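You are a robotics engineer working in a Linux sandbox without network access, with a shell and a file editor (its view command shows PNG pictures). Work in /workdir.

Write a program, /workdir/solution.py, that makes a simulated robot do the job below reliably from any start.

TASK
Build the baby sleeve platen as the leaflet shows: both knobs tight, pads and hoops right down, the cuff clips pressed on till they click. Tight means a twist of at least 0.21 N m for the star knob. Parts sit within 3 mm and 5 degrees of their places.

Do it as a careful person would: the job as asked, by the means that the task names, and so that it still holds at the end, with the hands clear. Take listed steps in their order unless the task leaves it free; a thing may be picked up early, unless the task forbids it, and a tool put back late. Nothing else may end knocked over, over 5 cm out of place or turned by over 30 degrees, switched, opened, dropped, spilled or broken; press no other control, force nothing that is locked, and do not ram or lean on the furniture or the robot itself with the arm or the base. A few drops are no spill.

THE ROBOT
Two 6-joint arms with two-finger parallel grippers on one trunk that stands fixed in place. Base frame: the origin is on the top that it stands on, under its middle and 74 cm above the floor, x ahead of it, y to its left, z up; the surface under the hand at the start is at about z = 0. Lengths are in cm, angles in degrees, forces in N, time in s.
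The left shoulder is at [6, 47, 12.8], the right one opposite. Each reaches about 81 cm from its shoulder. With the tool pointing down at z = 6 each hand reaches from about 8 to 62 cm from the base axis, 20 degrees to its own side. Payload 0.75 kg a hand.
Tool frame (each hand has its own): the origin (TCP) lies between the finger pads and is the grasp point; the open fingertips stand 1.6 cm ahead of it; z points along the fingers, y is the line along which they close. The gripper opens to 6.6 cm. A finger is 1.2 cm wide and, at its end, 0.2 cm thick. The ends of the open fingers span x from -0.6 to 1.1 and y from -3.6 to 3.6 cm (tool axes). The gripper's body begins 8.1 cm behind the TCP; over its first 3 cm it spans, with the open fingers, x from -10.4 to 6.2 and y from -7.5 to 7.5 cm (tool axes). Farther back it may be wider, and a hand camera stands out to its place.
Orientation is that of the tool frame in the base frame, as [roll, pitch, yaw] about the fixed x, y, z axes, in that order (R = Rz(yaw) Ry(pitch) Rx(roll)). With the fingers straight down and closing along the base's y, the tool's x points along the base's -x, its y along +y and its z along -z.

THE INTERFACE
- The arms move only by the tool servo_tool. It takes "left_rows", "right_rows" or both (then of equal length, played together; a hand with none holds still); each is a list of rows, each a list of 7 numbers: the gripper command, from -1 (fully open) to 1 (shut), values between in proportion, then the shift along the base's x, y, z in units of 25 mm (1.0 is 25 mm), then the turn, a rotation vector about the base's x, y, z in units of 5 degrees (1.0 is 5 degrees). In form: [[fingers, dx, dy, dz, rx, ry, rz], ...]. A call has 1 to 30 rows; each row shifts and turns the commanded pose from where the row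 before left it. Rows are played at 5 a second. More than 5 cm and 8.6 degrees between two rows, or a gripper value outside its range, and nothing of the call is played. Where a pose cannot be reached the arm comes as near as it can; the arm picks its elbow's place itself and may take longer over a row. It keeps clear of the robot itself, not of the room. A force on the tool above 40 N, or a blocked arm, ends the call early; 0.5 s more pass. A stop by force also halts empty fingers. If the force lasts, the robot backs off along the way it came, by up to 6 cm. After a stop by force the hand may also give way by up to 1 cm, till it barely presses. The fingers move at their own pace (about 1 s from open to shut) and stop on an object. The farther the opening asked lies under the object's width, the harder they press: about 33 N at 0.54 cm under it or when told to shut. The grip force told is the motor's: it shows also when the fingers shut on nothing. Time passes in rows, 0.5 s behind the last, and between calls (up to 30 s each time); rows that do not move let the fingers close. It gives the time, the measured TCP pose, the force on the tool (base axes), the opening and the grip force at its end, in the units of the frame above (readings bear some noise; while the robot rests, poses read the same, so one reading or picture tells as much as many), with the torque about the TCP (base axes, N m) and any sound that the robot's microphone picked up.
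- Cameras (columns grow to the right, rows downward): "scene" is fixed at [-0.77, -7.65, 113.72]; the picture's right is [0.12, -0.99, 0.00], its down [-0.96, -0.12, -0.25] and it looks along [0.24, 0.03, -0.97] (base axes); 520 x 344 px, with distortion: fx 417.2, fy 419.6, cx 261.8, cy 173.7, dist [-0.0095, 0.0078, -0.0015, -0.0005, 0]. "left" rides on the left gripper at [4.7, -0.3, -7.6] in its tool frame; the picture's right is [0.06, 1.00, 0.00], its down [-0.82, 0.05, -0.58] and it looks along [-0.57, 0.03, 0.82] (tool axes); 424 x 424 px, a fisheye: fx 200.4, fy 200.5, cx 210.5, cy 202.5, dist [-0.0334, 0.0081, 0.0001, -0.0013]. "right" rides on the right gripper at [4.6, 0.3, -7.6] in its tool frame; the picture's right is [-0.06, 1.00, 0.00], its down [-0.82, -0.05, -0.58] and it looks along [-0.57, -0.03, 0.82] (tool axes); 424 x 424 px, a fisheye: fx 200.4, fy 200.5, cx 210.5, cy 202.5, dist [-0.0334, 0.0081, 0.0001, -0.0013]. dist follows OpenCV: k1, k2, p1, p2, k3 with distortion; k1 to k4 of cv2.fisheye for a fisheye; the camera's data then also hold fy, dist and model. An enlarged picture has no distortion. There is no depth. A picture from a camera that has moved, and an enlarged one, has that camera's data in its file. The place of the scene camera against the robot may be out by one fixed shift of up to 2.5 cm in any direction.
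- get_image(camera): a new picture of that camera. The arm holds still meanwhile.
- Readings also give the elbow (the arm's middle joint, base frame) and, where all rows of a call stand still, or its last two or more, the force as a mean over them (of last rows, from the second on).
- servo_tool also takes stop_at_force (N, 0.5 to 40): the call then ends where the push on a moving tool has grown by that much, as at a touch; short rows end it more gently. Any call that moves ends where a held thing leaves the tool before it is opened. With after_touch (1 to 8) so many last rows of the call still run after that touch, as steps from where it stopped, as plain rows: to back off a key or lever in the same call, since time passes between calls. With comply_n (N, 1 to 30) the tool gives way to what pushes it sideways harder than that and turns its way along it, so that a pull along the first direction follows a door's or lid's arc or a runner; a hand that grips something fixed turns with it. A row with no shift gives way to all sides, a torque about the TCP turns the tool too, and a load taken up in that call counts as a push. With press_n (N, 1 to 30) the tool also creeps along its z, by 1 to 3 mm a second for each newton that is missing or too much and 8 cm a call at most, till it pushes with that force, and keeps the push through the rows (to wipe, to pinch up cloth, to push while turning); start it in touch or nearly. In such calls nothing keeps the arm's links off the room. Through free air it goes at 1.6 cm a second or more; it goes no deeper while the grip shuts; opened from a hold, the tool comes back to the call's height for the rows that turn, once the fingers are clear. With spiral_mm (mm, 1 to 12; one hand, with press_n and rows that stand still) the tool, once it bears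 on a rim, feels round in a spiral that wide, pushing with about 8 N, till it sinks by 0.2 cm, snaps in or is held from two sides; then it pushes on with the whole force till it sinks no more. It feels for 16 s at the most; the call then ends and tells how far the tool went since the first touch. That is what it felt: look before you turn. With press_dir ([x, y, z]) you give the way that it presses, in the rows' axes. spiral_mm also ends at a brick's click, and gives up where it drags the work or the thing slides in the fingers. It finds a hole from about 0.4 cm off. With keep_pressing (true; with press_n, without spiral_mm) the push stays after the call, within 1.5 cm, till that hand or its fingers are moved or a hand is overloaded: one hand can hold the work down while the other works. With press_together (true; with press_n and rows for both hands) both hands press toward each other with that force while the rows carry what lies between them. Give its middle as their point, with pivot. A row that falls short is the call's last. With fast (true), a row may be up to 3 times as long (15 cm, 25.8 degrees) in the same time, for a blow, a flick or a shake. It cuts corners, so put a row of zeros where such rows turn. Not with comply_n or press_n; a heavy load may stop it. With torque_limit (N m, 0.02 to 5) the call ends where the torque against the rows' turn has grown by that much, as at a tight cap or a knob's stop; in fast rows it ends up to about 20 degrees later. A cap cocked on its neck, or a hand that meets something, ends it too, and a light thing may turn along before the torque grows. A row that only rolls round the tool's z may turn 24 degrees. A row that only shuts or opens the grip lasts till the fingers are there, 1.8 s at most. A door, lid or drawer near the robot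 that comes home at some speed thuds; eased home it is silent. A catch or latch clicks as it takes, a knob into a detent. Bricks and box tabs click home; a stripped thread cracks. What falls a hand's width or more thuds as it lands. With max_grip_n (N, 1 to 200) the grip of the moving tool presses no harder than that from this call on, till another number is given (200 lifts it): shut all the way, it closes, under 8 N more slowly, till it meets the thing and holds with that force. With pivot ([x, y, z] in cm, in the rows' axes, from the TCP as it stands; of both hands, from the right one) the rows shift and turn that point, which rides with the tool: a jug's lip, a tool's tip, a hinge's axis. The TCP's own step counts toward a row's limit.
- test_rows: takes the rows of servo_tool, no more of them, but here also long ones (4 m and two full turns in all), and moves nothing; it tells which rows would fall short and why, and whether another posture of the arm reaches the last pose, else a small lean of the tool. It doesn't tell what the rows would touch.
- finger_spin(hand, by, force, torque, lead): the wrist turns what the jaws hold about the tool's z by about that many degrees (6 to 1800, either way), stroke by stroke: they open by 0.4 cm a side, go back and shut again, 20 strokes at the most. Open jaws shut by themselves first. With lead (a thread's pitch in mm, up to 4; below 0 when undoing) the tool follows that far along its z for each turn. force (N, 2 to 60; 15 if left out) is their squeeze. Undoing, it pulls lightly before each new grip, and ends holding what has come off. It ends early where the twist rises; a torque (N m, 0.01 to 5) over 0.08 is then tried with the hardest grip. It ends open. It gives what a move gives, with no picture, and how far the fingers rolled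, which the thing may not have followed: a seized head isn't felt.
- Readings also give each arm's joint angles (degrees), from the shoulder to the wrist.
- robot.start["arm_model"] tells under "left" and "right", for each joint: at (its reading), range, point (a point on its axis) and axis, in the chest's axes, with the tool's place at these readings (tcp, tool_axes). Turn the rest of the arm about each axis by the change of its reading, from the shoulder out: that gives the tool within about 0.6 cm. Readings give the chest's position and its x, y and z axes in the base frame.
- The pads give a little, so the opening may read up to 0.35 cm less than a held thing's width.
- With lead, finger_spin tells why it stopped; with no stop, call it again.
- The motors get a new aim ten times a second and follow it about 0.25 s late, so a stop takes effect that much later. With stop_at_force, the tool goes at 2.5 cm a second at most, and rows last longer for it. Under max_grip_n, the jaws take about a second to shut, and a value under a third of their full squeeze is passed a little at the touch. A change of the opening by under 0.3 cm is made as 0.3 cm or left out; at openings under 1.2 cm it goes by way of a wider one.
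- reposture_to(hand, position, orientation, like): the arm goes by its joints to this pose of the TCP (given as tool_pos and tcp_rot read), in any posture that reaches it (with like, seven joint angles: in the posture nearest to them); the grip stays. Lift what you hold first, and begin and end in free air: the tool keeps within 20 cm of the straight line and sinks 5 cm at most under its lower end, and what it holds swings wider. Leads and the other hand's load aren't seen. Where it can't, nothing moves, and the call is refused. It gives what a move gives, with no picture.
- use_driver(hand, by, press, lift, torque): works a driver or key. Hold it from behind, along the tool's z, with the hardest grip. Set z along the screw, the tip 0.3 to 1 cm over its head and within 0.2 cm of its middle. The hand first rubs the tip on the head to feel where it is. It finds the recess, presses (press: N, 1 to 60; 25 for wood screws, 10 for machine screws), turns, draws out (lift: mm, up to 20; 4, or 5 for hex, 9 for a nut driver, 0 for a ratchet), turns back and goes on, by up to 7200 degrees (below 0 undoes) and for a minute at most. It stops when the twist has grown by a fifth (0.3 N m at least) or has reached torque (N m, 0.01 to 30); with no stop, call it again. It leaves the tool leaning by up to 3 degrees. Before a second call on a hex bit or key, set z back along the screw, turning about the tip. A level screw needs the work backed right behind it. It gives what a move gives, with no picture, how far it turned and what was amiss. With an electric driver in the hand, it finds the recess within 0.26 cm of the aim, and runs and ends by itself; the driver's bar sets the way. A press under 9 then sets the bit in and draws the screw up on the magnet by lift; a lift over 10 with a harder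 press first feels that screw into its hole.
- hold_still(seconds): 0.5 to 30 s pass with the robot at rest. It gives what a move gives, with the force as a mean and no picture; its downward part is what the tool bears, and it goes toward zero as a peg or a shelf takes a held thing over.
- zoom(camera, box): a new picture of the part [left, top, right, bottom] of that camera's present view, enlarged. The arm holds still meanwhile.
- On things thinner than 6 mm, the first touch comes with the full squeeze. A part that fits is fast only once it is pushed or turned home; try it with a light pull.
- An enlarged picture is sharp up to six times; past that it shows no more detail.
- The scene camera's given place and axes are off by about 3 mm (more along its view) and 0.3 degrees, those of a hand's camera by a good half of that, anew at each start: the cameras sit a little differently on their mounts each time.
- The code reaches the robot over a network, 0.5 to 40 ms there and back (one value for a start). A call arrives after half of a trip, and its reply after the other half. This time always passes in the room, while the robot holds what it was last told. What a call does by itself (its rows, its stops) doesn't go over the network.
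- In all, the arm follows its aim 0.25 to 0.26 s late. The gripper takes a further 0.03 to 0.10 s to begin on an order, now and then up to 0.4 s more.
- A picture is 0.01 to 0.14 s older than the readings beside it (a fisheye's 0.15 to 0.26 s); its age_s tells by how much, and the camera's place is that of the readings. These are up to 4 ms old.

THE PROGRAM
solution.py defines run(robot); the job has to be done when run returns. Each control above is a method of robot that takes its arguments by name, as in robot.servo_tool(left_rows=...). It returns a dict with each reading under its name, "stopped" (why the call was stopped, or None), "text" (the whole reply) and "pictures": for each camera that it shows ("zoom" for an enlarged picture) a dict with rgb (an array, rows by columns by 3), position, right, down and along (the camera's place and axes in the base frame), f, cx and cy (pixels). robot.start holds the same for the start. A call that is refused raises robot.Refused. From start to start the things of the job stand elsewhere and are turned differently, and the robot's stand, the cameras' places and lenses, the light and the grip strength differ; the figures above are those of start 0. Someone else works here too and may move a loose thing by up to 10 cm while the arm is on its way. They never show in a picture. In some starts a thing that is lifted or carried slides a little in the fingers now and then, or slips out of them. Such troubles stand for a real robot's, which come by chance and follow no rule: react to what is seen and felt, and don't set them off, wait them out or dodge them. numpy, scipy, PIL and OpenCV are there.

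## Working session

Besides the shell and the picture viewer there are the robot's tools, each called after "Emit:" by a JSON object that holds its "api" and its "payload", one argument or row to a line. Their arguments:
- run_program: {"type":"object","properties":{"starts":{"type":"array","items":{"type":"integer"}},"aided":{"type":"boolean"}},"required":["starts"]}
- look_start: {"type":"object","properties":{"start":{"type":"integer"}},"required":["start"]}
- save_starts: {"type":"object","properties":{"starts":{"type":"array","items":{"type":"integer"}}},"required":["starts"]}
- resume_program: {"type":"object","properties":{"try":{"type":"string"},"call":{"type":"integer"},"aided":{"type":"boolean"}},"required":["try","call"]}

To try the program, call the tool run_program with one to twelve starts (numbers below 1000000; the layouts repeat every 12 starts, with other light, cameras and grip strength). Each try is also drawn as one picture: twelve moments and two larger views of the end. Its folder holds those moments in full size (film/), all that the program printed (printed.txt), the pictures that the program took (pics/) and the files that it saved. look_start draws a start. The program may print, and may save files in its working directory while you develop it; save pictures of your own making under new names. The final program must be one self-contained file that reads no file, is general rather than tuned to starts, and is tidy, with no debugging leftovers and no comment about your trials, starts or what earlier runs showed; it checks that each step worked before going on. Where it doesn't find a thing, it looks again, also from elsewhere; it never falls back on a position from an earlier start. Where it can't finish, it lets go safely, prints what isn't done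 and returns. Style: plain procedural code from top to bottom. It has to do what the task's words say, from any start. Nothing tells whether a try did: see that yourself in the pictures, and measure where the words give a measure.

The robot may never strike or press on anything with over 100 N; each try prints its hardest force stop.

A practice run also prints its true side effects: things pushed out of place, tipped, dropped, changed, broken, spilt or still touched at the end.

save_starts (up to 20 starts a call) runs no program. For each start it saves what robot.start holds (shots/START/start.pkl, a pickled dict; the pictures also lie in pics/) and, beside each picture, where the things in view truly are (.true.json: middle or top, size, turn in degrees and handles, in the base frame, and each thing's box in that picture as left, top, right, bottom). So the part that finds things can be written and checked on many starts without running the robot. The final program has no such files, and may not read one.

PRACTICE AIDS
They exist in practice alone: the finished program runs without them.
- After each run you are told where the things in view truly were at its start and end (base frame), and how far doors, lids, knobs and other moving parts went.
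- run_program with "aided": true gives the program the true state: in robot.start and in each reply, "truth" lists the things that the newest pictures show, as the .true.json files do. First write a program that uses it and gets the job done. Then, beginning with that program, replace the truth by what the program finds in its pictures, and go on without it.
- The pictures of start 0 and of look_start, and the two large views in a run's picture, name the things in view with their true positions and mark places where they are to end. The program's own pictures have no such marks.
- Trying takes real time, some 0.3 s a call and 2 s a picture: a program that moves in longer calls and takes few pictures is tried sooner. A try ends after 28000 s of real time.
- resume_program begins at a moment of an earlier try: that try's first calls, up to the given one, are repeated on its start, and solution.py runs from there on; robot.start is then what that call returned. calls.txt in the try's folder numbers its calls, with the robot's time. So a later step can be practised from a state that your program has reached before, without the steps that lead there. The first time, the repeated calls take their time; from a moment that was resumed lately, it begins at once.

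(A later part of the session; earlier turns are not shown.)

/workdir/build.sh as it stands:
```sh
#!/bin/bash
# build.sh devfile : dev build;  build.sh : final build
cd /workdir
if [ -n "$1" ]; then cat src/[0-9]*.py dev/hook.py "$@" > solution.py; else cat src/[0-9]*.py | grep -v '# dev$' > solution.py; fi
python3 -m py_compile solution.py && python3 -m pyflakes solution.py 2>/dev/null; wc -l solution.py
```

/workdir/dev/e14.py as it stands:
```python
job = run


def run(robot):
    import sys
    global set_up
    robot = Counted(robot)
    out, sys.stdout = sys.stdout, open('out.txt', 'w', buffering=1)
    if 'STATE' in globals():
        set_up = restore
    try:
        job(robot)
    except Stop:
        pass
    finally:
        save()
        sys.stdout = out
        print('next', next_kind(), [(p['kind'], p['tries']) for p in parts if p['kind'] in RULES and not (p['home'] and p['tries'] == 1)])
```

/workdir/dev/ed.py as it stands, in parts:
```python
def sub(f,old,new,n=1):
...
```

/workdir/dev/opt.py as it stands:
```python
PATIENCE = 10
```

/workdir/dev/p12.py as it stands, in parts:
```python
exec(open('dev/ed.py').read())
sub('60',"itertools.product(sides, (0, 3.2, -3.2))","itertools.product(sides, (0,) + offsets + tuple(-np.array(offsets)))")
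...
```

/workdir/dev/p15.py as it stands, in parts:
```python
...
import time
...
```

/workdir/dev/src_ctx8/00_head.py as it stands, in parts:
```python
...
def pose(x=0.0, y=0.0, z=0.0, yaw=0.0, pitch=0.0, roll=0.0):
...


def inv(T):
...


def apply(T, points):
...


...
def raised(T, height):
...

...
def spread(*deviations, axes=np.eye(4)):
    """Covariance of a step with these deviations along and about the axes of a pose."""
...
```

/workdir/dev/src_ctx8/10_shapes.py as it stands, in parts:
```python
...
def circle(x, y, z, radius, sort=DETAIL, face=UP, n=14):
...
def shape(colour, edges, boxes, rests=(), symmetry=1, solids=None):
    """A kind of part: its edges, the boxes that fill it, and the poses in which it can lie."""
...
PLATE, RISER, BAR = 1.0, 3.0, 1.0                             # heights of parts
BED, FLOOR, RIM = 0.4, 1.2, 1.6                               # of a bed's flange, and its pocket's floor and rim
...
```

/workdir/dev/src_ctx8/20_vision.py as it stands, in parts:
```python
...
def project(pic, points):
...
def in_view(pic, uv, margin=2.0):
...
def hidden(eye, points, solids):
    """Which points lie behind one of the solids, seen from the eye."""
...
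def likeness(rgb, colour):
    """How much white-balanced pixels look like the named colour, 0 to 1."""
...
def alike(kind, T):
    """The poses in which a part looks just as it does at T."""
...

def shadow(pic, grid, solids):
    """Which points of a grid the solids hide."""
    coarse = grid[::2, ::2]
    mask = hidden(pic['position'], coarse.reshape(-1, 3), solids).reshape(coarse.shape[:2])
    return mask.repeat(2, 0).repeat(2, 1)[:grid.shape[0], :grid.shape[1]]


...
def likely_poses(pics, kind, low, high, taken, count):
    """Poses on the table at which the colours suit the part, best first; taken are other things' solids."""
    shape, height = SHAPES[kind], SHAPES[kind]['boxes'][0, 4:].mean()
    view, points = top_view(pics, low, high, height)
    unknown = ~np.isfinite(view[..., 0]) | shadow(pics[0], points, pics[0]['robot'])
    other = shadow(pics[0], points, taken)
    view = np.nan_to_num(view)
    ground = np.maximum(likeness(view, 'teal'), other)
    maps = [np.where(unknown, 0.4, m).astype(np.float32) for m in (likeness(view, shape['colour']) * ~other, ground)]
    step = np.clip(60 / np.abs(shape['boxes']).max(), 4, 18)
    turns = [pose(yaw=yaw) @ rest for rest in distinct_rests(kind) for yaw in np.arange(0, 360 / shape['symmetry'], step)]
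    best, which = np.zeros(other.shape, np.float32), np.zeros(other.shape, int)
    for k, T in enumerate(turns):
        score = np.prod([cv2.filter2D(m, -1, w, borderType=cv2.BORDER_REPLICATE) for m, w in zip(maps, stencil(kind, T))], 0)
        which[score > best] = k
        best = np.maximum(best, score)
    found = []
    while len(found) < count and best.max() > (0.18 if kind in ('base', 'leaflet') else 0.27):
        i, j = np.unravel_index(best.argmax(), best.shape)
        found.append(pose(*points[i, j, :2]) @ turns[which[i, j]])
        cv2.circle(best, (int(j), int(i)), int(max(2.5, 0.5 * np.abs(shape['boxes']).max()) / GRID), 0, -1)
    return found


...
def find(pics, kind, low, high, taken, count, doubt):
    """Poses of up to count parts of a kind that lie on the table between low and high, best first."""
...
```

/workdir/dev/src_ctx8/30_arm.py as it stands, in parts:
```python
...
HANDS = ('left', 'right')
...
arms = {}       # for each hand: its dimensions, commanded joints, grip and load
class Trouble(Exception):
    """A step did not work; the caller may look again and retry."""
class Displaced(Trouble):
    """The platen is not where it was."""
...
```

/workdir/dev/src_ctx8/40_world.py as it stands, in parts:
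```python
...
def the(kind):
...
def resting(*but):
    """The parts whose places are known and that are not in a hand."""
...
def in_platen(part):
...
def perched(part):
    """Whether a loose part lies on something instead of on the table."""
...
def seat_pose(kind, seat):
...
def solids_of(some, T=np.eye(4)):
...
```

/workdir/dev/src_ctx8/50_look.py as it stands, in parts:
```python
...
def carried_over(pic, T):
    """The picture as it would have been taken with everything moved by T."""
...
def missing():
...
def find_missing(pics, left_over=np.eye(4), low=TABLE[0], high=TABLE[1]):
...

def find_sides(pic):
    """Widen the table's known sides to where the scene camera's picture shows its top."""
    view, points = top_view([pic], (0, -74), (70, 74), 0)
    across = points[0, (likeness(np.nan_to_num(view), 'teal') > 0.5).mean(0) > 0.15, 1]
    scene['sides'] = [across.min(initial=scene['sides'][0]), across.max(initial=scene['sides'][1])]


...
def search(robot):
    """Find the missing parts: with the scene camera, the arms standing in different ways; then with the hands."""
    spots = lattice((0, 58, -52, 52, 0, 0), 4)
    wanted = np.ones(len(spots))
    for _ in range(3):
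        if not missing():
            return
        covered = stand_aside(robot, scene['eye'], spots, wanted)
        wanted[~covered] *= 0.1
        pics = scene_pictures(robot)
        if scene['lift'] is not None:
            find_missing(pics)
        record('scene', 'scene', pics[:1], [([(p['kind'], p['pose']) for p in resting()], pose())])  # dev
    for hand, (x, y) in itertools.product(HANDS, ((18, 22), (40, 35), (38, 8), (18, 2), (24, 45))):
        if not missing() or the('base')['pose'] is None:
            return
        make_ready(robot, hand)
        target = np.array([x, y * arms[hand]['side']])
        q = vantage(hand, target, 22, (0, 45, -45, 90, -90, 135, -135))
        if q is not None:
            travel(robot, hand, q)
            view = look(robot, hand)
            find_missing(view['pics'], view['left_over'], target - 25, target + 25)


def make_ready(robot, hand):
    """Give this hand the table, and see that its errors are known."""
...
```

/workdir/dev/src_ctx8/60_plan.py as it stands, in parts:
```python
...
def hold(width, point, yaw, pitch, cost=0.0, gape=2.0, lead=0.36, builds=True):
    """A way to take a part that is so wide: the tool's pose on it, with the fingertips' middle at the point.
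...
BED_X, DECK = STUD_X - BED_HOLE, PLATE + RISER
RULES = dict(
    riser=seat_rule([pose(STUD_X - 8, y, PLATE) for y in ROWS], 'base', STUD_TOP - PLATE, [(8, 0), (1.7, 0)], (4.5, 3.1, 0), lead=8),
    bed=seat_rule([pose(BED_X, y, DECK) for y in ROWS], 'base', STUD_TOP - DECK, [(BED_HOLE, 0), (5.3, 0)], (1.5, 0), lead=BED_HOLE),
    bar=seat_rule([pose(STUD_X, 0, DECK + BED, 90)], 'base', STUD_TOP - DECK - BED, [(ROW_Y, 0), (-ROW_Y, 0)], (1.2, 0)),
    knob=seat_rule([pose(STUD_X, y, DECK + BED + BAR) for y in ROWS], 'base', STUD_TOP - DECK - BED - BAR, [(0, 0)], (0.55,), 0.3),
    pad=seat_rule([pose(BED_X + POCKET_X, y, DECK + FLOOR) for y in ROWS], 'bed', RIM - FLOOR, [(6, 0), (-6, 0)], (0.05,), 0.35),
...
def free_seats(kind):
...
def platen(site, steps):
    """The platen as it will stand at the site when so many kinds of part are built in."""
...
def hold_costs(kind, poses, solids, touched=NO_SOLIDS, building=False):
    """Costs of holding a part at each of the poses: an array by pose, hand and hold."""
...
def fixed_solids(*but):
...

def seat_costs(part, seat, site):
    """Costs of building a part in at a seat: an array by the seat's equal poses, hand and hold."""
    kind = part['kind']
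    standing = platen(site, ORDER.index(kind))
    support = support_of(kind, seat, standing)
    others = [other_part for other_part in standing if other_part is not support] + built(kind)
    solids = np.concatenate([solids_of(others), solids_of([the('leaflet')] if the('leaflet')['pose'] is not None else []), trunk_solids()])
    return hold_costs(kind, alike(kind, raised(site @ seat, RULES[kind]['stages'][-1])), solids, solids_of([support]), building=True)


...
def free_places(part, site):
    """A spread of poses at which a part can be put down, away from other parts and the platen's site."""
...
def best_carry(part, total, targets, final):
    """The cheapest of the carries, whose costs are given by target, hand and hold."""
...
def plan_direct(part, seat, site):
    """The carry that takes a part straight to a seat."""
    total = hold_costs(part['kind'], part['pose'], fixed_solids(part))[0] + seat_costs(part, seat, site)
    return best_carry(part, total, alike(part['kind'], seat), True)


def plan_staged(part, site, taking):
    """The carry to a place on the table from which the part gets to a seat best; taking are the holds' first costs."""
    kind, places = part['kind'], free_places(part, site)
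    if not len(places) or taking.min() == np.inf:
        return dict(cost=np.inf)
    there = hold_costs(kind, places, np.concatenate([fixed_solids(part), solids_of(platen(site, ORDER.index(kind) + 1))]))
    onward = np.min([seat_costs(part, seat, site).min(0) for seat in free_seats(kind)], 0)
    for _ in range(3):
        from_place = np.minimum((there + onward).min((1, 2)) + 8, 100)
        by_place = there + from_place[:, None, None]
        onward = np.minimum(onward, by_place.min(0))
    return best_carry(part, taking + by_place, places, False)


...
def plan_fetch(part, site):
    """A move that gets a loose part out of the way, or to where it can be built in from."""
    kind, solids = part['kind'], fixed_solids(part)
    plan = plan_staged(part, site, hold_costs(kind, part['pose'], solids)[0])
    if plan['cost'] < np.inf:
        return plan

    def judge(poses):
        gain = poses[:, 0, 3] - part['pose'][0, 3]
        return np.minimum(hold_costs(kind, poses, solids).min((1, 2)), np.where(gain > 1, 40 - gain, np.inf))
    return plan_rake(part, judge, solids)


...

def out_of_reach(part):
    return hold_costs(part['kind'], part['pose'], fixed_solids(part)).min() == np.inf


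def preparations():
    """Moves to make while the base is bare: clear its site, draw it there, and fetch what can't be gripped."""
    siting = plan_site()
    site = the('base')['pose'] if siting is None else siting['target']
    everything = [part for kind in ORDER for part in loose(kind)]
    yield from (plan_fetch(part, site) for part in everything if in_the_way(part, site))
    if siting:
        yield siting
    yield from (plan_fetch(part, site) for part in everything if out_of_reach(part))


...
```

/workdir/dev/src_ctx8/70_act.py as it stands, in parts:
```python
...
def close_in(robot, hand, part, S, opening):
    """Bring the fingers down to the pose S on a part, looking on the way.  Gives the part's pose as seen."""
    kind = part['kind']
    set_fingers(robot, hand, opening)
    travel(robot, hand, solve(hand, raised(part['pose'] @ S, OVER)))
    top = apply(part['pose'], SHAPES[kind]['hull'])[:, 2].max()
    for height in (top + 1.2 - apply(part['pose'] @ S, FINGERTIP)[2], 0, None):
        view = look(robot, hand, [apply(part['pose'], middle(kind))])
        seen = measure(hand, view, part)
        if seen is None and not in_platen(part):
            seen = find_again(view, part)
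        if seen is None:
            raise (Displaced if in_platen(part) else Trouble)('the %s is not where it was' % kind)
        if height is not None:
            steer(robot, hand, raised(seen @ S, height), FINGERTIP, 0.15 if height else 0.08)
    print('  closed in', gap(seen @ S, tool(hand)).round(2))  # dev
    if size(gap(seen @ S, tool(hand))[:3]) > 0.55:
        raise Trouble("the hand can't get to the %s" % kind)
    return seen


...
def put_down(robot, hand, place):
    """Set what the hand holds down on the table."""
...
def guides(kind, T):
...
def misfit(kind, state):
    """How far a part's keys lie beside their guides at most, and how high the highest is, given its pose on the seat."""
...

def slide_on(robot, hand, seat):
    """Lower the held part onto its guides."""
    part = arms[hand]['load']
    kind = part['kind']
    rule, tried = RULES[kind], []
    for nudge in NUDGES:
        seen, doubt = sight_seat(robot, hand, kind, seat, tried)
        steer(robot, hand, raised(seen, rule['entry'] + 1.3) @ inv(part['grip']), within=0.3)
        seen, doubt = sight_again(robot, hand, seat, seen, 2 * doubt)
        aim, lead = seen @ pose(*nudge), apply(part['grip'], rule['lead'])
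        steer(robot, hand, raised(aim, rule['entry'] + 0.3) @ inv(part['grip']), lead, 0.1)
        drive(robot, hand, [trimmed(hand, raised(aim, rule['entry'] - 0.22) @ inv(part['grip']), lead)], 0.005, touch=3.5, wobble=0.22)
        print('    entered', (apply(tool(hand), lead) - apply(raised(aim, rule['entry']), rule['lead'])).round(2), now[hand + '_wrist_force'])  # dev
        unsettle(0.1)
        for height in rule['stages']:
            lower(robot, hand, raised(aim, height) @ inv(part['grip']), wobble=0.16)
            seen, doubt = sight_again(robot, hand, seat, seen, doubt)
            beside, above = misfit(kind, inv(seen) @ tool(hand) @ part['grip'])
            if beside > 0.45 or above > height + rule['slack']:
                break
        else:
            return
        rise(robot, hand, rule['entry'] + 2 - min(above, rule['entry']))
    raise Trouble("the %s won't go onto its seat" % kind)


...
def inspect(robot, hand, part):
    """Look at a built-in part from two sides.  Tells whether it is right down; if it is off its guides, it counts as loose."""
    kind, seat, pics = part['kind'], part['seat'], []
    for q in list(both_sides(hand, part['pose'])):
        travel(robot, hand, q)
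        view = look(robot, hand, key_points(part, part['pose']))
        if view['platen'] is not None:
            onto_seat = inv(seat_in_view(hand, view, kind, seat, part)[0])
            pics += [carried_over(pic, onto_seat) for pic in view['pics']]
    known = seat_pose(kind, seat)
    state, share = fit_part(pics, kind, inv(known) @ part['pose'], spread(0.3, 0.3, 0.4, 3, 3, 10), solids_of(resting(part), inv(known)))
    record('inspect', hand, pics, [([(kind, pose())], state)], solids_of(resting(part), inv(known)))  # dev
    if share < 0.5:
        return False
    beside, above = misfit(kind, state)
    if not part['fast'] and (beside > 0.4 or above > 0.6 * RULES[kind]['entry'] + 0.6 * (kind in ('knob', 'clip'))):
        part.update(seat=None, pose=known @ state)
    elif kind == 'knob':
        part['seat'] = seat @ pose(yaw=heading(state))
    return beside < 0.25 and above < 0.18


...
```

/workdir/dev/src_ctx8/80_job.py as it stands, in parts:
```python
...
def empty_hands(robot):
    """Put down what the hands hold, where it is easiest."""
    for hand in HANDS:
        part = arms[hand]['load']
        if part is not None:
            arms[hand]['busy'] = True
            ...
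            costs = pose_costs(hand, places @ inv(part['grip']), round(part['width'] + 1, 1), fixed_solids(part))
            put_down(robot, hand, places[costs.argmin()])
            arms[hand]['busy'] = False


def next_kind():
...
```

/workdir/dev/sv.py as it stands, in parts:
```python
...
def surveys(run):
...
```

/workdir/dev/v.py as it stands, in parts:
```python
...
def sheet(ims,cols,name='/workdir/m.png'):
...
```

```bash
cd /workdir && cat src/30_arm.py src/10_shapes.py
```

```text
# ---------------------------------------------------------------- arm kinematics
# Joints here are: swing, shoulder, elbow, forearm roll, wrist bend, tool roll.

HANDS = ('left', 'right')
SLACK = np.array([0.25, 0.55, 0.3, 0, 0, 0])     # half the play that friction gives a joint
STIFFNESS = np.array([122, 440, 380, 90, 150, 25.0])      # of the joints, N cm per degree
INWARD, OUTWARD = 75.6, 50.0                              # how far an arm may swing
TOOL_AXES = np.array([[0.0, 0, 1], [0, 1, 0], [-1, 0, 0]])

now = {}        # the newest readings
arms = {}       # for each hand: its dimensions, commanded joints, grip and load


class Trouble(Exception):
    """A step did not work; the caller may look again and retry."""


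class Displaced(Trouble):
    """The platen is not where it was."""


def set_up_arm(hand):
    model = now['arm_model'][hand]
    points = np.array(model['point'] + [model['tcp']]) + now['chest position']
    upper = points[3] - points[1]
    outward = np.cross(model['axis'][1], UP)
    side = np.sign(points[1, 1])
    limits = np.array(model['range'])[[0, 1, 3, 4, 5, 6]] + [4.0, -4.0]
    limits[0] = sorted([-INWARD * side, OUTWARD * side])
    limits[2, 0], limits[3], limits[4, 0] = 25, [-80, 80], 8
    arms[hand] = dict(shoulder=points[1], upper=size(upper), fore=size(points[5] - points[3]),
                      tool=size(points[7] - points[5]), side=side, limits=limits, grip=-1.0, load=None, busy=False,
                      bend=np.degrees(np.arctan2(upper @ outward, upper[2])) - model['at'][1])
    arms[hand].update({'aim': joints(hand), 'calibrated': False, 'fingers found': False, 'lens': now['pictures'][hand],
                       'camera': inv(read_pose(hand)) @ camera_pose(now['pictures'][hand])})


def about(axis, degrees):
    """Rotation matrices about the x, y or z axis (0, 1, 2) for an array of angles."""
    a = np.radians(degrees)
    i, j = (axis + 1) % 3, (axis + 2) % 3
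    R = np.zeros(np.shape(a) + (3, 3))
    R[..., axis, axis] = 1
    R[..., i, i] = R[..., j, j] = np.cos(a)
    R[..., j, i], R[..., i, j] = np.sin(a), -np.sin(a)
    return R


def links(hand, q):
    """Elbow, wrist and tool pose at the joints q (or at an array of them)."""
    arm, q = arms[hand], np.asarray(q, float)
    swing = about(2, q[..., 0])
    elbow = arm['shoulder'] + arm['upper'] * (swing @ about(1, q[..., 1] + arm['bend']))[..., 2]
    fore = swing @ about(1, q[..., 1] + q[..., 2] - 90)
    wrist = elbow + arm['fore'] * fore[..., 0]
    T = np.zeros(q.shape[:-1] + (4, 4))
    T[..., :3, :3] = fore @ about(0, q[..., 3]) @ about(1, q[..., 4]) @ about(0, q[..., 5]) @ TOOL_AXES
    T[..., :3, 3] = wrist + arm['tool'] * T[..., :3, 2]
    T[..., 3, 3] = 1
    return elbow, wrist, T


def forward(hand, q):
    return links(hand, q)[2]


def backward(hand, T):
    """Joints for a tool pose (or an array of them); out of reach, the elbow comes out straight."""
    arm = arms[hand]
    wrist = T[..., :3, 3] - arm['tool'] * T[..., :3, 2] - arm['shoulder']
    swing = np.degrees(np.arctan2(wrist[..., 1], wrist[..., 0]))
    out, far = np.hypot(wrist[..., 0], wrist[..., 1]), np.linalg.norm(wrist, axis=-1)
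    cosine = (far ** 2 - arm['upper'] ** 2 - arm['fore'] ** 2) / (2 * arm['upper'] * arm['fore'])
    fold = np.arccos(np.clip(cosine, -1, 1))
    lead = np.arctan2(arm['fore'] * np.sin(fold), arm['upper'] + arm['fore'] * np.cos(fold))
    shoulder = np.degrees(np.arctan2(out, wrist[..., 2]) - lead) - arm['bend']
    elbow = np.degrees(fold) + arm['bend']
    fore = about(2, swing) @ about(1, shoulder + elbow - 90)
    W = np.swapaxes(fore, -1, -2) @ T[..., :3, :3] @ TOOL_AXES.T
    hand_joints = np.degrees([np.arctan2(W[..., 1, 0], -W[..., 2, 0]), np.arccos(np.clip(W[..., 0, 0], -1, 1)),
                              np.arctan2(W[..., 0, 1], W[..., 0, 2])])
    return np.stack([swing, shoulder, elbow, *hand_joints], -1)


def leeway(hand, q):
    """Degrees left to the nearest joint limit; negative beyond one or out of reach."""
    limits = arms[hand]['limits']
    return np.minimum(q - limits[:, 0], limits[:, 1] - q).min(-1)


def read_pose(hand):
    roll, pitch, yaw = now[hand + '_tcp_rot']
    return pose(*now[hand + '_tool_pos'], yaw, pitch, roll)


def joints(hand):
    return backward(hand, read_pose(hand))


# ---------------------------------------------------------------- where the arms truly are
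# Each arm's errors: its shift against the scene camera (3), the offsets of its joints (6)
# and their sag (4).  A Kalman filter learns them from what the hand cameras see, along
# with how far the platen has been pushed (x, y, yaw).

DOUBT = np.array([0.3, 0.3, 0.4, 1.2, 1.5, 1.5, 2.0, 2.0, 2.0, 0.5, 0.5, 0.5, 0.5])
DRIFT = np.array([0.02, 0.02, 0.02, 0.04, 0.06, 0.06, 0.1, 0.1, 0.1, 0, 0, 0, 0])
belief = {}


def forget_errors():
    shared = np.diag(np.r_[1.5, 1.5, np.zeros(len(DOUBT) - 2)] ** 2)
    doubt = np.kron(np.eye(2), np.diag(DOUBT ** 2)) + np.kron(np.ones((2, 2)), shared)
    belief.update(errors=np.zeros((2, len(DOUBT))), doubt=np.pad(doubt, (0, 3)))


def unsettle(reach):
    """Note that the platen may have been pushed by about so many cm."""
    belief['doubt'][-3:, -3:] += np.diag([reach, reach, 4 * reach]) ** 2


def joint_errors(hand, q, errors):
    elbow, wrist, T = links(hand, q)
    swing = about(2, q[..., 0])
    out, across, tool = swing[..., 0], swing[..., 1], T[..., :3, 2]
    loads = [np.sum((wrist - arms[hand]['shoulder']) * out, -1) / 15 - 2.7, np.sum((wrist - elbow) * out, -1) / 8 - 3,
             np.sum(tool * across, -1) * 2, np.sum(tool * out, -1) * 2]
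    total = np.zeros_like(q) + errors[3:9]
    total[..., 1:5] += np.stack(loads, -1) * errors[9:]
    return total


def where(hand, q, change=0.0):
    """True elbow, wrist and tool pose when the joints read q."""
    errors = belief['errors'][HANDS.index(hand)] + change
    elbow, wrist, T = links(hand, q + joint_errors(hand, q, errors))
    T[..., :3, 3] += errors[:3]
    return elbow + errors[:3], wrist + errors[:3], T


def tool(hand):
    return where(hand, joints(hand))[2]


def solve(hand, T):
    """What the joints must read for the tool to be truly at T."""
    errors = belief['errors'][HANDS.index(hand)]
    true = backward(hand, pose(*-errors[:3]) @ T)
    return true - joint_errors(hand, true - joint_errors(hand, true, errors), errors)


def learn(hand, seen, known, noise, is_platen):
    """Update the errors from a body seen at one pose and known to be at another.

    Gives the step by which the platen seems to have been pushed, or None if the sight isn't credible."""
    q, index, n = joints(hand), HANDS.index(hand), len(DOUBT)
    in_tool = inv(tool(hand)) @ seen
    slope = np.zeros((6, 2, n))
    slope[:, index] = np.array([gap(seen, where(hand, q, e)[2] @ in_tool) for e in 0.01 * np.eye(n)]).T / 0.01
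    level = np.eye(6)[:, [0, 1, 5]]
    slope = np.c_[slope.reshape(6, -1), -level * is_platen]
    drift = np.diag(np.r_[np.kron(np.eye(2)[index], DRIFT ** 2), 0, 0, 0])
    doubt = belief['doubt'] + drift / 2
    miss, weight = gap(seen, known), np.linalg.inv(slope @ doubt @ slope.T + noise)
    print('    surprise', round(miss @ weight @ miss, 1))  # dev
    if miss @ weight @ miss > 36:
        belief['doubt'] = doubt + 6 * drift
        unsettle(0.3 * is_platen)
        return None
    gain = doubt @ slope.T @ weight
    step = gain @ miss
    belief.update(errors=belief['errors'] + step[:-3].reshape(2, n), doubt=doubt - gain @ slope @ doubt)
    return level @ step[-3:]


# ---------------------------------------------------------------- moving

def play(robot, hand, path, rest=1, **options):
    """Command the joints along the path, then rest so many rows.  Tells why it stopped."""
    arm = arms[hand]
    poses = forward(hand, np.vstack([arm['aim'], *path]))
    rows = [[arm['grip'], *(gap(a, b) / [2.5, 2.5, 2.5, 5, 5, 5]).tolist()] for a, b in zip(poses, poses[1:])]
    rows += [[arm['grip']] + [0.0] * 6] * rest
    fell_short = False
    for first in range(0, len(rows), 30):
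        now.update(robot.servo_tool(**{hand + '_rows': rows[first:first + 30]}, **options))
        remarks(hand)  # dev
        if now['stopped']:
            arm['aim'] = joints(hand)
            return now['stopped']
        fell_short |= 'out of reach' in now['text']
    if len(path):
        arm['aim'] = joints(hand) if fell_short else np.array(path[-1])
    return None


def paced(hand, waypoints, stride):
    """Joint steps through the waypoints that move the tool by at most stride cm, eased at both ends."""
    dense = np.vstack([waypoints[0]] + [np.linspace(a, b, 13)[1:] for a, b in zip(waypoints, waypoints[1:])])
    poses = forward(hand, dense)
    steps = np.array([gap(a, b) for a, b in zip(poses, poses[1:])])
    effort = np.maximum(np.linalg.norm(steps[:, :3], axis=1) / stride, np.linalg.norm(steps[:, 3:], axis=1) / 7.5)
    done = np.r_[0, np.cumsum(effort + 1e-9)]
    n = int(np.ceil(done[-1] + (1.5 if done[-1] > 0.5 else 0)))
    speed = np.minimum(np.minimum(np.arange(n) + 1, n - np.arange(n)) / 2.5, 1)
    marks = np.cumsum(speed) / speed.sum() * done[-1]
    return np.stack([np.interp(marks, done, joint) for joint in dense.T], 1)


def push(hand):
    return now[hand + '_wrist_force'][2]


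def bearing(hand, q, force):
    """How far beyond q the joints must be commanded for the fingertips to push with this force."""
    tips = forward(hand, q + np.vstack([np.zeros(6), 0.01 * np.eye(6)]))[:, :3] @ [0, 0, TIP, 1]
    return np.degrees((tips[1:] - tips[0]) / 0.01) @ force / STIFFNESS


def drive(robot, hand, waypoints, stride=4.0, touch=np.inf, force=(0, 0, 0), wobble=0.0, **options):
    """Take the joints through the waypoints, with the play taken up in the way they go.

    The fingertips push with the force at the end, and swing wobble cm to all sides on the way.
    While the upward force stays under touch, what is left between command and reading
    is friction and sag, and is noted so."""
    arm, start = arms[hand], joints(hand)
    aims = [arm['aim']]
    for a, b in zip([start, *waypoints], waypoints):
        lag = np.sign(b - a) * SLACK * (np.abs(b - a) > 0.05)
        aims.append(b + lag + bearing(hand, b, force))
    path = paced(hand, aims, stride)
    rows = np.arange(len(path))
    swing = np.degrees(wobble / arm['tool']) * np.sin(0.8 * rows) * ramp(rows[::-1], 0, 3)
    path[:, 3:5] += swing[:, None] * np.c_[np.cos(0.21 * rows), np.sin(0.21 * rows)]
    stopped = play(robot, hand, path, **options)
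    if push(hand) < touch and not stopped and not any(force):
        q = joints(hand)
        went = np.abs(q - start) > 0.12
        noted = q + np.where(went, lag, arm['aim'] - q).clip(-SLACK, SLACK)
        trust = np.where((SLACK > 0) | (np.abs(q - start).max() > 3), 1.0, 0.5)
        arm['aim'] = arm['aim'] + trust * (noted - arm['aim'])
    return stopped


def shift(robot, hand, T, stride=2.0, **options):
    """Take the tool to T in a straight line."""
    start = tool(hand)
    step = gap(start, T)
    n = int(max(size(step[:3]) / 2.5, size(step[3:]) / 15)) + 1
    path = solve(hand, np.array([moved(start, step * (k + 1) / n) for k in range(n)]))
    if leeway(hand, path).min() < -3:
        raise Trouble('out of reach')
    return drive(robot, hand, list(path), stride, **options)


def trimmed(hand, T, point):
    """Joints that put a point riding with the tool in its place, without the two stickiest joints moving."""
    q, used = solve(hand, T), [1, 3, 4, 5]
    q[[0, 2]] = joints(hand)[[0, 2]]
    for _ in range(2):
        poses = where(hand, q + np.vstack([np.zeros(6), 0.01 * np.eye(6)[used]]))[2]
        miss = np.array([np.r_[apply(T, point) - apply(S, point), gap(S, T)[5]] for S in poses])
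        q[used] += np.linalg.lstsq((miss[0] - miss[1:]).T / 0.01, miss[0], rcond=0.02)[0]
    return q


def steer(robot, hand, T, point=(0, 0, 0), within=0.07):
    """Take the tool to T in free air, and correct it till the point is within so many cm, sideways."""
    goal = solve(hand, T)
    for _ in range(3):
        if np.abs(joints(hand) - goal)[[0, 2]].max() > 0.3:
            shift(robot, hand, T, rest=0)
    for _ in range(3):
        miss = apply(T, point) - apply(tool(hand), point)
        if size(miss * [1, 1, 0.5]) > within or abs(gap(tool(hand), T)[5]) > 0.4:
            drive(robot, hand, [trimmed(hand, T, point)], rest=0)
    print('    steered', (apply(tool(hand), point) - apply(T, point)).round(2), gap(T, tool(hand))[3:].round(1))  # dev


def roll(robot, hand, angle, step, **options):
    """Turn the tool about its own axis, so many degrees a row."""
    n = int(abs(angle) / step) + 1
    return play(robot, hand, arms[hand]['aim'] + np.outer(np.arange(1, n + 1) / n, [0, 0, 0, 0, 0, angle]), **options)


def set_fingers(robot, hand, opening):
    arms[hand]['grip'] = float(np.clip(1 - 2 * opening / OPEN, -1, 1))
    play(robot, hand, [], rest=2)
    return now[hand + '_grip_width']
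# ---------------------------------------------------------------- shapes
# An edge point is a row: place, tangent, the normals of its two faces, and its sort.
# OUTLINE points count only where the part ends against what lies behind it, FACE
# points whenever their first face is seen.  POST and DETAIL are the same two without
# a telling colour.

OUTLINE, FACE, POST, DETAIL = range(4)
UP, DOWN = (0, 0, 1), (0, 0, -1)


def line(a, b, face, other, sort, step=0.3):
    a, b = np.array(a, float), np.array(b, float)
    n = max(1, round(size(b - a) / step))
    along = (np.arange(n)[:, None] + 0.5) / n
    return np.hstack([a + (b - a) * along, np.tile([*unit(b - a), *face, *other, sort], (n, 1))])


def loop(corners, z, sort, face=UP, step=0.3, bevel=0.0):
    """Level edges through the corners, with the material on their left; bevel leans their first face outward."""
    edges = []
    for a, b in zip(corners, np.roll(corners, -1, 0)):
        side = unit(np.array([b[1] - a[1], a[0] - b[0], 0]))
        edges.append(line((*a, z), (*b, z), unit(face + bevel * side), side, sort, step))
    return np.vstack(edges)


def oblong(x0, x1, half, radius=0.0, radius_low=None):
    """Corners of a rounded rectangle, anticlockwise."""
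    low = radius if radius_low is None else radius_low
    corners = []
    for k, (x, y, r) in enumerate([(x1, half, radius), (x0, half, low), (x0, -half, low), (x1, -half, radius)]):
        middle = np.array([x - r * (1 if k in (0, 3) else -1), y - r * np.sign(y)])
        for a in np.radians(90 * k + np.linspace(0, 90, 5 if r else 1)):
            corners.append(middle + r * np.array([np.cos(a), np.sin(a)]))
    return np.array(corners)


def ring(x, y, radius, n=14):
    a = np.arange(n) * 2 * np.pi / n
    return np.c_[x + radius * np.cos(a), y + radius * np.sin(a)]


def circle(x, y, z, radius, sort=DETAIL, face=UP, n=14):
    return loop(ring(x, y, radius / np.cos(np.pi / n), n), z, sort, face, step=9)


def uprights(corners, z0, z1, sort=OUTLINE, step=0.3):
    sides = np.roll(corners, -1, 0) - corners
    normals = unit(np.c_[sides[:, 1], -sides[:, 0], np.zeros(len(sides))])
    return np.vstack([line((*c, z0), (*c, z1), n, m, sort, step)
                      for c, n, m in zip(corners, normals, np.roll(normals, 1, 0))])


def prism(corners, z0, z1):
    return np.vstack([loop(corners, z1, OUTLINE), loop(corners, z0, OUTLINE, DOWN), uprights(corners, z0, z1)])


def block(x0, x1, y0, y1, z0, z1):
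    """A convex solid as rows (normal, offset): inside is normal . p <= offset."""
    return np.c_[np.vstack([np.eye(3), -np.eye(3)]), [x1, y1, z1, -x0, -y0, -z0]]


def placed(solids, T, margin=0.0):
    normals = solids[..., :3] @ T[:3, :3].T
    return np.concatenate([normals, (solids[..., 3] + normals @ T[:3, 3] + margin)[..., None]], -1)


def distances(points, solids):
    """For each point, about how far it is from the nearest solid; negative inside one."""
    planes = np.reshape(solids, (-1, 4)).astype(np.float32)
    flat = np.reshape(points, (-1, 3)).astype(np.float32)
    beyond = (planes[:, :3] @ flat.T - planes[:, 3:]).reshape(-1, 6, len(flat))
    return beyond.max(1).min(0, initial=99).reshape(np.shape(points)[:-1])


def lattice(box, step):
    """Points that fill a box, its corners among them."""
    axes = [np.linspace(a, b, int(np.ceil((b - a) / step)) + 1) for a, b in np.reshape(box, (3, 2))]
    return np.array(list(itertools.product(*axes)))


def shape(colour, edges, boxes, rests=(), symmetry=1, solids=None):
    """A kind of part: its edges, the boxes that fill it, and the poses in which it can lie."""
    return dict(colour=colour, edges=np.vstack(edges), boxes=np.array(boxes, float), symmetry=symmetry,
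                solids=np.array(solids or [block(*box) for box in boxes]), rests=[pose(), *rests],
                hull=np.vstack([lattice(box, 2.7) for box in boxes]))


def star(radius):
    a = np.arange(40) * np.pi / 20
    return (radius + 0.1 * np.cos(5 * a))[:, None] * np.c_[np.cos(a), np.sin(a)]


def finger_corner(side, across, outer, back, opening):
    """A point on one of a finger's four long edges, so far back from its tip (tool frame)."""
    x = 0.855 + 0.236 * back if across > 0 else -0.132 - 0.254 * back
    y = 0.176 + 0.305 * back if outer > 0 else 0.044 * back
    return np.array([x, side * (opening / 2 + y), TIP - back])


def finger_edges(side):
    """Outline edges of the end of an open finger."""
    def at(across, outer, back):
        return finger_corner(side, across, outer, back, OPEN)
    flank = {1: unit(np.array([1, 0, 0.236])), -1: unit(np.array([-1, 0, 0.254]))}
    face = {1: unit(np.array([0, side, 0.305])), -1: unit(np.array([0, -side, -0.044]))}
    return np.vstack([*[line(at(a, b, 0), at(a, b, 3), flank[a], face[b], OUTLINE, 0.2) for a in flank for b in face],
                      line(at(1, -1, 0), at(-1, -1, 0), face[-1], UP, OUTLINE, 0.13)])


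def finger_solid(side, opening):
    planes = []
    for normal, corner in (((1, 0, 0.236), (1, 1)), ((-1, 0, 0.254), (-1, 1)), ((0, side, 0.305), (1, 1)),
                           ((0, -side, -0.044), (1, -1)), (UP, (1, 1))):
        normal = unit(np.array(normal, float))
        planes.append([*normal, normal @ finger_corner(side, *corner, 0, opening)])
    return np.array(planes + [[*DOWN, 7.5]])


TIP, OPEN = 1.6, 6.6                                          # fingertips ahead of the TCP; widest opening
SHEET = (0, -0.94, 0.34)                                      # the way the leaflet faces
PLATE, RISER, BAR = 1.0, 3.0, 1.0                             # heights of parts
BED, FLOOR, RIM = 0.4, 1.2, 1.6                               # of a bed's flange, and its pocket's floor and rim
STUD_X, PIN_X, ROW_Y, STUD_TOP, PIN_TOP = 8.25, 1.95, 4.5, 6.42, 5.03
BED_HOLE, POCKET_X, PEG_X = 11.6, -4.4, 7.9                   # along a bed
ROWS = (ROW_Y, -ROW_Y)
PINS = [(x, y, top) for x, top in ((STUD_X, STUD_TOP), (PIN_X, PIN_TOP)) for y in ROWS]
BED_OUTLINE = np.vstack([[[13.1, -2.6], [13.1, 2.6], [4.31, 2.6]], oblong(-13.1, 4.3, 3.2, 0.52, 1.53), [[4.31, -2.6]]])

ON_SIDE = pose(0, 1.5, 1.4, roll=90)                          # a riser that has fallen over
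TIPPING = pose(0, -1.4, roll=36) @ pose(0, 1.4)               # one that stands on an edge, and will fall upright
STEM = np.array([placed(block(-0.72, 0.72, -0.3, 0.3, 0, 1.0), pose(yaw=yaw)) for yaw in (0, 45, 90, 135)])     # a knob's, of brass

SHAPES = {
    'base': shape('blue', [loop(oblong(-10.75, 10.75, 7.5, 1.18), PLATE, FACE),
                           *[circle(x, y, top, 0.19) for x, y, top in PINS],
                           *[circle(PIN_X, y, PIN_TOP - 0.16, 0.3) for y in ROWS],
                           *[uprights(ring(x, y, 0.31, 16), 2.0, top - 0.2, POST) for x, y, top in PINS]],
                  [(-10.75, 10.75, -7.5, 7.5, 0, PLATE),
                   *[(x - 0.2, x + 0.2, y - 0.2, y + 0.2, PLATE, top - 0.2) for x, y, top in PINS]]),
    'bed': shape('metal', [loop(BED_OUTLINE, BED, FACE), circle(BED_HOLE, 0, BED, 0.37), circle(5.3, 0, BED, 0.37),
                           circle(PEG_X, 1.8, RIM, 0.14), circle(PEG_X, -1.8, RIM, 0.14),
                           loop(oblong(-11.87, 3.07, 1.95, 0.91), RIM, DETAIL, step=0.5),
                           loop(oblong(-11.56, 2.77, 1.665, 0.64)[::-1], RIM, DETAIL, step=0.5)],
                 [(-13.1, 4.3, -3.2, 3.2, 0, BED), (4.3, 13.1, -2.6, 2.6, 0, BED), (-11.7, 2.9, -1.9, 1.9, BED, RIM),
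                  (7.75, 8.05, 1.65, 1.95, BED, RIM), (7.75, 8.05, -1.95, -1.65, BED, RIM)]),
    'hoop': shape('metal', [loop(oblong(-8.4, 8.4, 2.9, 1.9), 1.3, FACE),
                            loop(oblong(-7.62, 7.62, 2.115, 1.06)[::-1], 1.15, FACE)],
                  [(-7, 7, 2.2, 2.9, 0, 1.3), (-7, 7, -2.9, -2.2, 0, 1.3),
                   (7.7, 8.4, -1.7, 1.7, 0, 1.3), (-8.4, -7.7, -1.7, 1.7, 0, 1.3)], symmetry=2),
    'riser': shape('black', [prism(oblong(-9.5, 9.5, 1.4), 0, RISER), circle(8.0, 0, RISER, 0.37),
                             circle(1.7, 0, RISER, 0.37)], [(-9.5, 9.5, -1.4, 1.4, 0, RISER)], rests=[ON_SIDE]),
    'bar': shape('green', [loop(oblong(-6.2, 6.2, 1.19), BAR, FACE), *[circle(x, 0, BAR, 0.38) for x in ROWS]],
                 [(-6.2, 6.2, -1.2, 1.2, 0, BAR)], symmetry=2),
    'pad': shape('red', [loop(oblong(-7, 7, 1.49, 0.56), 0.9, FACE)], [(-7, 7, -1.5, 1.5, 0, 0.9)], symmetry=2),
    'knob': shape('red', [loop(star(1.225), 2.3, DETAIL), loop(star(1.395), 2.08, OUTLINE, bevel=0.8),
                          loop(star(1.395), 1.03, OUTLINE, DOWN), uprights(star(1.395), 1.03, 2.08, step=0.4),
                          circle(0, 0, 0, 0.75, POST, DOWN), circle(0, 0, 0, 0.33, face=DOWN)],
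                  [(-1, 1, -1, 1, 1.0, 2.25), (-0.55, 0.55, -0.55, 0.55, 0, 1.0)],
                  rests=[*[pose(1.4, 0, 1.25, pitch=-81.5) @ pose(yaw=spin) for spin in (0, 24, 48)], pose(z=2.3, roll=180)], symmetry=5,
                  solids=[placed(block(-1.2, 1.2, -0.5, 0.5, 1.05, 2.15), pose(yaw=yaw)) for yaw in (0, 45, 90, 135)]),
    'clip': shape('yellow', [prism(oblong(-0.8, 0.8, 2.6), 0, 1.6), prism(oblong(-0.38, 0.38, 1.23), 1.6, 2.78),
                             circle(0, 1.8, 0, 0.27, face=DOWN), circle(0, -1.8, 0, 0.27, face=DOWN)],
                  [(-0.8, 0.8, -2.6, 2.6, 0, 1.6), (-0.38, 0.38, -1.23, 1.23, 1.5, 2.78)],
                  rests=[pose(-1.2, 0, 0.8, pitch=90)], symmetry=2),
    'leaflet': shape('metal', [line((-21, 0, 0), (21, 0, 0), SHEET, (0, -0.34, -0.94), FACE, 1.0),
                               *[line((x, 0, 0), (x, 9.65, 26.5), SHEET, (x / 21, 0, 0), FACE, 1.0) for x in (21, -21)]],
                     [(-21, 21, 0, 3, -0.2, -0.1)],
                     solids=[np.vstack([block(-21, 21, 0, 20, 0, 26.5)[[0, 1, 2, 3, 5]], [*SHEET, 0]])]),
    'platen': shape('any', [circle(0, 0, 0, 1)], [(-16.4, 10.75, -7.7, 7.7, 1, 5.5)]),
    'fingers': shape('black', [finger_edges(1), finger_edges(-1)], [(0, 0.1, 0, 0.1, -40, -39)]),
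}


def corners(kind):
    """The eight corners of each of a part's boxes."""
    return np.array([list(itertools.product(box[:2], box[2:4], box[4:])) for box in SHAPES[kind]['boxes']])
```

```bash
cd /workdir && ls runs/040_start23/ && tail -30 runs/040_start23/printed.txt; grep -n "TRUE.*knob" runs/040_start23/out.txt | tail -6; ls runs/040_start23/pics | tail -5; cat dev/v.py | head -60
```

```text
calls.txt
film
film.png
log.pkl
out.txt
pics
printed.txt
solution.py
next knob [('hoop', 0), ('hoop', 0), ('pad', 0), ('pad', 0), ('knob', 1), ('clip', 0), ('clip', 0)]
1254:   TRUE star knob [17.3, 18.3, 6.6] 128.0 0 [5.4, 7.7]
1255:   TRUE star knob [24.4, 26.9, 1.2] 97.0 180 [0.0, 2.3]
1274:   TRUE star knob [17.3, 18.3, 6.6] 128.0 0 [5.4, 7.7]
1275:   TRUE star knob [24.4, 26.9, 1.2] 97.0 180 [0.0, 2.3]
1294:   TRUE star knob [17.3, 18.3, 6.6] 128.0 0 [5.4, 7.7]
1295:   TRUE star knob [24.4, 26.9, 1.2] 97.0 180 [0.0, 2.3]
997_zoom.png
998_zoom.json
998_zoom.png
999_zoom.json
999_zoom.png
# usage: v.py run rec[:pic] ...   -> m.png
import sys,glob,pickle
exec(''.join(open(f).read() for f in sorted(glob.glob('/workdir/src/[0-9]*.py')))+open('/workdir/dev/hook.py').read())
def load(run):
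    D=pickle.load(open(glob.glob(f'/workdir/runs/{run}*/log.pkl')[0],'rb'))
    gains.update(D['gains']);arms.update(D['arms']);belief.update(D['belief'])
    for e in D['log']:
        for p in e['pics'] or []: p['img']=(p['rgb']*gains[e['hand']]).astype(np.float32)
    return D
def sheet(ims,cols,name='/workdir/m.png'):
    H=max(i.shape[0] for i in ims);W=max(i.shape[1] for i in ims);cols=min(cols,len(ims))
    m=np.zeros((H*((len(ims)+cols-1)//cols),W*cols,3),np.uint8)
    for k,i in enumerate(ims): m[k//cols*H:][:i.shape[0],k%cols*W:k%cols*W+i.shape[1]]=i
    cv2.imwrite(name,m)
if __name__=='__main__':
    D=load(sys.argv[1]);ims=[];sc=1.2;cols=3;raw=False
    for a in sys.argv[2:]:
        if a[0]=='s': sc=float(a[1:]);continue
        if a[0]=='c': cols=int(a[1:]);continue
        if a=='raw': raw=not raw;continue
        n,*k=a.split(':');e=D['log'][int(n)]
        for j,p in enumerate(e['pics']):
            if k and str(j) not in k[0]: continue
            im=draw_fit(p,[] if raw else e['fits'],e['blockers'],sc);cv2.putText(im,f"{n}:{j} {e['what']}",(4,14),0,.5,(255,255,255));ims.append(im)
    sheet(ims,cols)
```

```bash
cd /workdir && cat > dev/p16.py <<'EOF'
exec(open('/workdir/dev/sv.py').read())
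S=surveys('040_start23');print(len(S))
ims=[]
for pics in S[-3:]:
    for p in pics:
        uv=project(p,np.array([[24.4,26.9,1.2]]))
        if in_view(p,uv).all() and p is not pics[0]:
            u,v=uv[0].astype(int);print(p['rgb'].shape,u,v)
            im=p['rgb'][:,:,::-1].copy();cv2.circle(im,(int(u),int(v)),40,(0,255,255),1);ims.append(im);break
sheet(ims,3)
EOF
python3 dev/p16.py
```

```text
10
(347, 520, 3) 458 271
(347, 520, 3) 458 271
(347, 520, 3) 458 271
```

View /workdir/m.png

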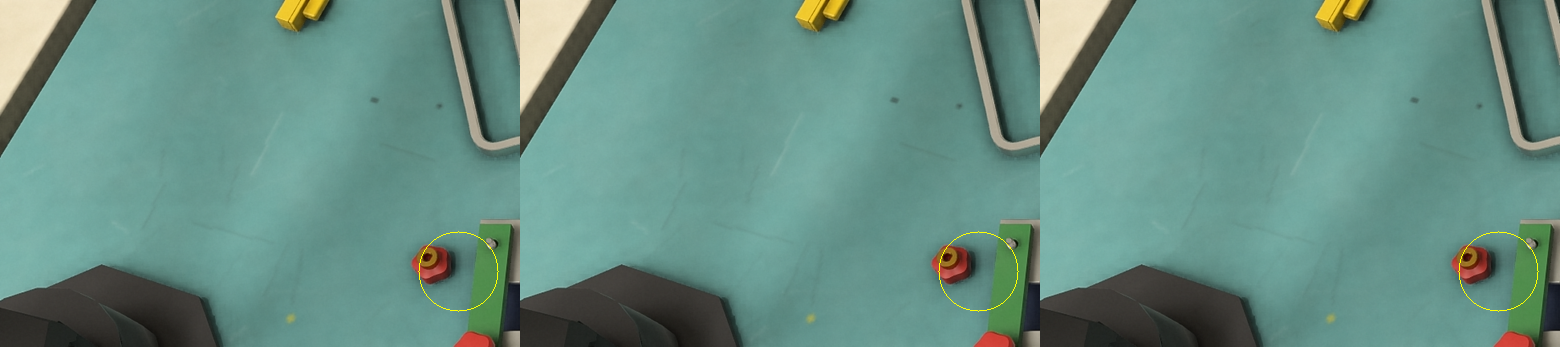

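```bash
cd /workdir && cat dev/ed.py && cat > /tmp/e1.py <<'EOF'
exec(open('dev/ed.py').read())
sub('20','''def shadow(pic, grid, solids):
    """Which points of a grid the solids hide."""
    coarse = grid[::2, ::2]
    mask = hidden(pic['position'], coarse.reshape(-1, 3), solids).reshape(coarse.shape[:2])
''','''def shadow(pic, grid, solids, floor):
    """At which points of a level grid the picture shows one of the solids, above the floor's height."""
    eye, coarse = pic['position'], grid[::2, ::2]
    beyond = eye + (coarse - eye) * (eye[2] - floor) / (eye[2] - coarse[..., 2:])
    mask = hidden(eye, beyond.reshape(-1, 3), solids).reshape(coarse.shape[:2])
''')
sub('20','''shadow(pics[0], points, pics[0]['robot'])
    other = shadow(pics[0], points, taken)
    view = np.nan_to_num(view)
    ground = np.maximum(likeness(view, 'teal'), other)
''','''shadow(pics[0], points, pics[0]['robot'], height)
    other = shadow(pics[0], points, taken, 0.3)
    view = np.nan_to_num(view)
    ground = np.maximum(likeness(view, 'teal'), shadow(pics[0], points, taken, -8))
''')
sub('70','''        if seen is None:
            raise (Displaced if in_platen(part) else Trouble)('the %s is not where it was' % kind)
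''','''        elif seen is None and (view['platen'] is None or kind == 'base'):
            raise Displaced('the platen is not where it was')
        elif seen is None:
            part.update(dict(tries=part['tries'] + 1) if part['fast'] else dict(seat=None, pose=None))
        if seen is None:
            raise Trouble('the %s is not where it was' % kind)
''')
sub('50','''def find_sides(pic):''','''def find_on_platen(view):
    """Look for the missing parts on top of the platen.  One that lies on a seat counts as built in."""
    centre = apply(the('base')['pose'], (-3, 0, 0))[:2]
    for part, level in itertools.product(missing(), (DECK + RIM, DECK + BED, PLATE)):
        if part['pose'] is None and part['kind'] in RULES:
            kind, to_level = part['kind'], pose(z=-level)
            pics = [carried_over(pic, to_level @ inv(view['platen'])) for pic in view['pics']]
            for T in find(pics, kind, centre - 22, centre + 22, solids_of(resting(), to_level), 1, spread(1, 1, 0.8, 6, 6, 10)):
                part['pose'] = raised(T, level)
                for seat in (S for seat in free_seats(kind) if kind == next_kind() for S in alike(kind, seat)):
                    if on_guides(kind, inv(seat_pose(kind, seat)) @ part['pose']):
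                        part.update(seat=seat, home=False, tries=0)


def find_sides(pic):''')
sub('50','''    for hand, (x, y) in itertools.product(HANDS, ((18, 22), (40, 35), (38, 8), (18, 2), (24, 45))):
        if not missing() or the('base')['pose'] is None:
            return
        make_ready(robot, hand)
        target = np.array([x, y * arms[hand]['side']])
''','''    for hand, spot in itertools.product(HANDS, (None, (18, 22), (40, 35), (38, 8), (18, 2), (24, 45))):
        if not missing() or the('base')['pose'] is None:
            return
        make_ready(robot, hand)
        target = np.multiply(spot, (1, arms[hand]['side'])) if spot else the('base')['pose'][:2, 3]
''')
sub('50','''            find_missing(view['pics'], view['left_over'], target - 25, target + 25)
''','''            find_missing(view['pics'], view['left_over'], target - 25, target + 25)
            if not spot and view['platen'] is not None:
                find_on_platen(view)
''')
sub('70','''def slide_on(robot, hand, seat):''','''def on_guides(kind, state):
    """Whether a part with this pose on its seat has been taken by its guides."""
    beside, above = misfit(kind, state)
    return beside < 0.4 and above < 0.6 * RULES[kind]['entry'] + 0.6 * (kind in ('knob', 'clip'))


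def slide_on(robot, hand, seat):''')
sub('70','''    if not part['fast'] and (beside > 0.4 or above > 0.6 * RULES[kind]['entry'] + 0.6 * (kind in ('knob', 'clip'))):''','''    if not part['fast'] and not on_guides(kind, state):''')
sub('60','''def seat_costs(part, seat, site):''','''def taking_costs(part):
    """Costs of taking a loose part where it lies: an array by hand and hold."""
    beneath = list(filter(in_platen, resting())) if perched(part) else []
    return hold_costs(part['kind'], part['pose'], fixed_solids(part, *beneath), solids_of(beneath))[0]


def seat_costs(part, seat, site):''')
sub('60','''    total = hold_costs(part['kind'], part['pose'], fixed_solids(part))[0] + seat_costs(part, seat, site)
    return best_carry(part, total, alike(part['kind'], seat), True)''','''    return best_carry(part, taking_costs(part) + seat_costs(part, seat, site), alike(part['kind'], seat), True)''')
sub('60','''plan_staged(part, site, hold_costs(kind, part['pose'], solids)[0])''','''plan_staged(part, site)''')
sub('60','''def plan_staged(part, site, taking):
    """The carry to a place on the table from which the part gets to a seat best; taking are the holds' first costs."""
    kind, places = part['kind'], free_places(part, site)
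''','''def plan_staged(part, site):
    """The carry to a place on the table from which the part gets to a seat best."""
    kind, places, taking = part['kind'], free_places(part, site), taking_costs(part)
''')
sub('60','''def out_of_reach(part):
    return hold_costs(part['kind'], part['pose'], fixed_solids(part)).min() == np.inf


''','')
sub('60','''if out_of_reach(part))''','''if taking_costs(part).min() == np.inf)''')
sub('80','''            put_down(robot, hand, places[costs.argmin()])
''','''            put_down(robot, hand, places[costs.argmin() if costs.min() < np.inf else -1])
''')
EOF
python3 /tmp/e1.py && ./build.sh dev/opt.py dev/e14.py && time python3 dev/p15.py 2>&1 | tail -20; cat sims.sh
```

```text
def sub(f,old,new,n=1):
    f='/workdir/src/'+[g for g in __import__('os').listdir('/workdir/src') if g.startswith(f)][0]
    s=open(f).read();assert s.count(old)>=1,(f,old);open(f,'w').write(s.replace(old,new) if n==0 else s.replace(old,new,n))
def cut(f,a,b,new):
    f='/workdir/src/'+[g for g in __import__('os').listdir('/workdir/src') if g.startswith(f)][0]
    s=open(f).read();i=s.index(a);j=s.index(b,i+1) if b else len(s);open(f,'w').write(s[:i]+new+s[j:])
2486 solution.py
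  find knob [41.7 34.2  1.1] 0 68 0.81 224 0.87 1.0
  find knob [ 38.9 -55.9   1.1] 0 86 0.78 213 0.88 1.0
24.099355220794678 [(array([41.7, 34.2,  0. ]), 0), (array([ 38.9, -55.9,   0. ]), 0)]
  find knob [24.4 29.3  1. ] 180 43 0.87 242 0.73 1.0
  find knob [18.6 22.8  1.1] 0 39 0.89 116 0.95 0.25
  find knob [  7.8 -24.    1.4] 81 -180 0.69 43 0.88 0.88
17.37917685508728 [(array([24.4, 29.3,  2.3]), 180)]
#!/bin/bash
echo "$@" | tr ' ' '\n' | OMP_NUM_THREADS=1 OPENBLAS_NUM_THREADS=1 xargs -P2 -n1 python3 dev/sim.py > /tmp/sims.txt
sort -n /tmp/sims.txt | awk '{n=gsub(/\[[a-z]/,"&"); r=gsub(/RAKE/,"&"); printf "%s:%s/%d/%d ", $1,$2,n,r}'; echo; grep FAIL /tmp/sims.txt | sed -e 's/ (*[0-9]*)//g' | cut -c1-420
real	0m47.285s
user	0m58.083s
sys	0m1.621s
```

```bash
cd /workdir && time ./sims.sh 0 1 2 3 4 5 6 7 8 9 10 11
```

```text
0:OK/8/2 1:OK/6/2 2:OK/2/1 3:OK/4/1 4:OK/5/2 5:OK/5/0 6:OK/8/1 7:OK/8/2 8:OK/4/1 9:OK/4/2 10:OK/6/2 11:OK/9/1 
real	6m16.365s
user	8m57.099s
sys	0m36.355s
```

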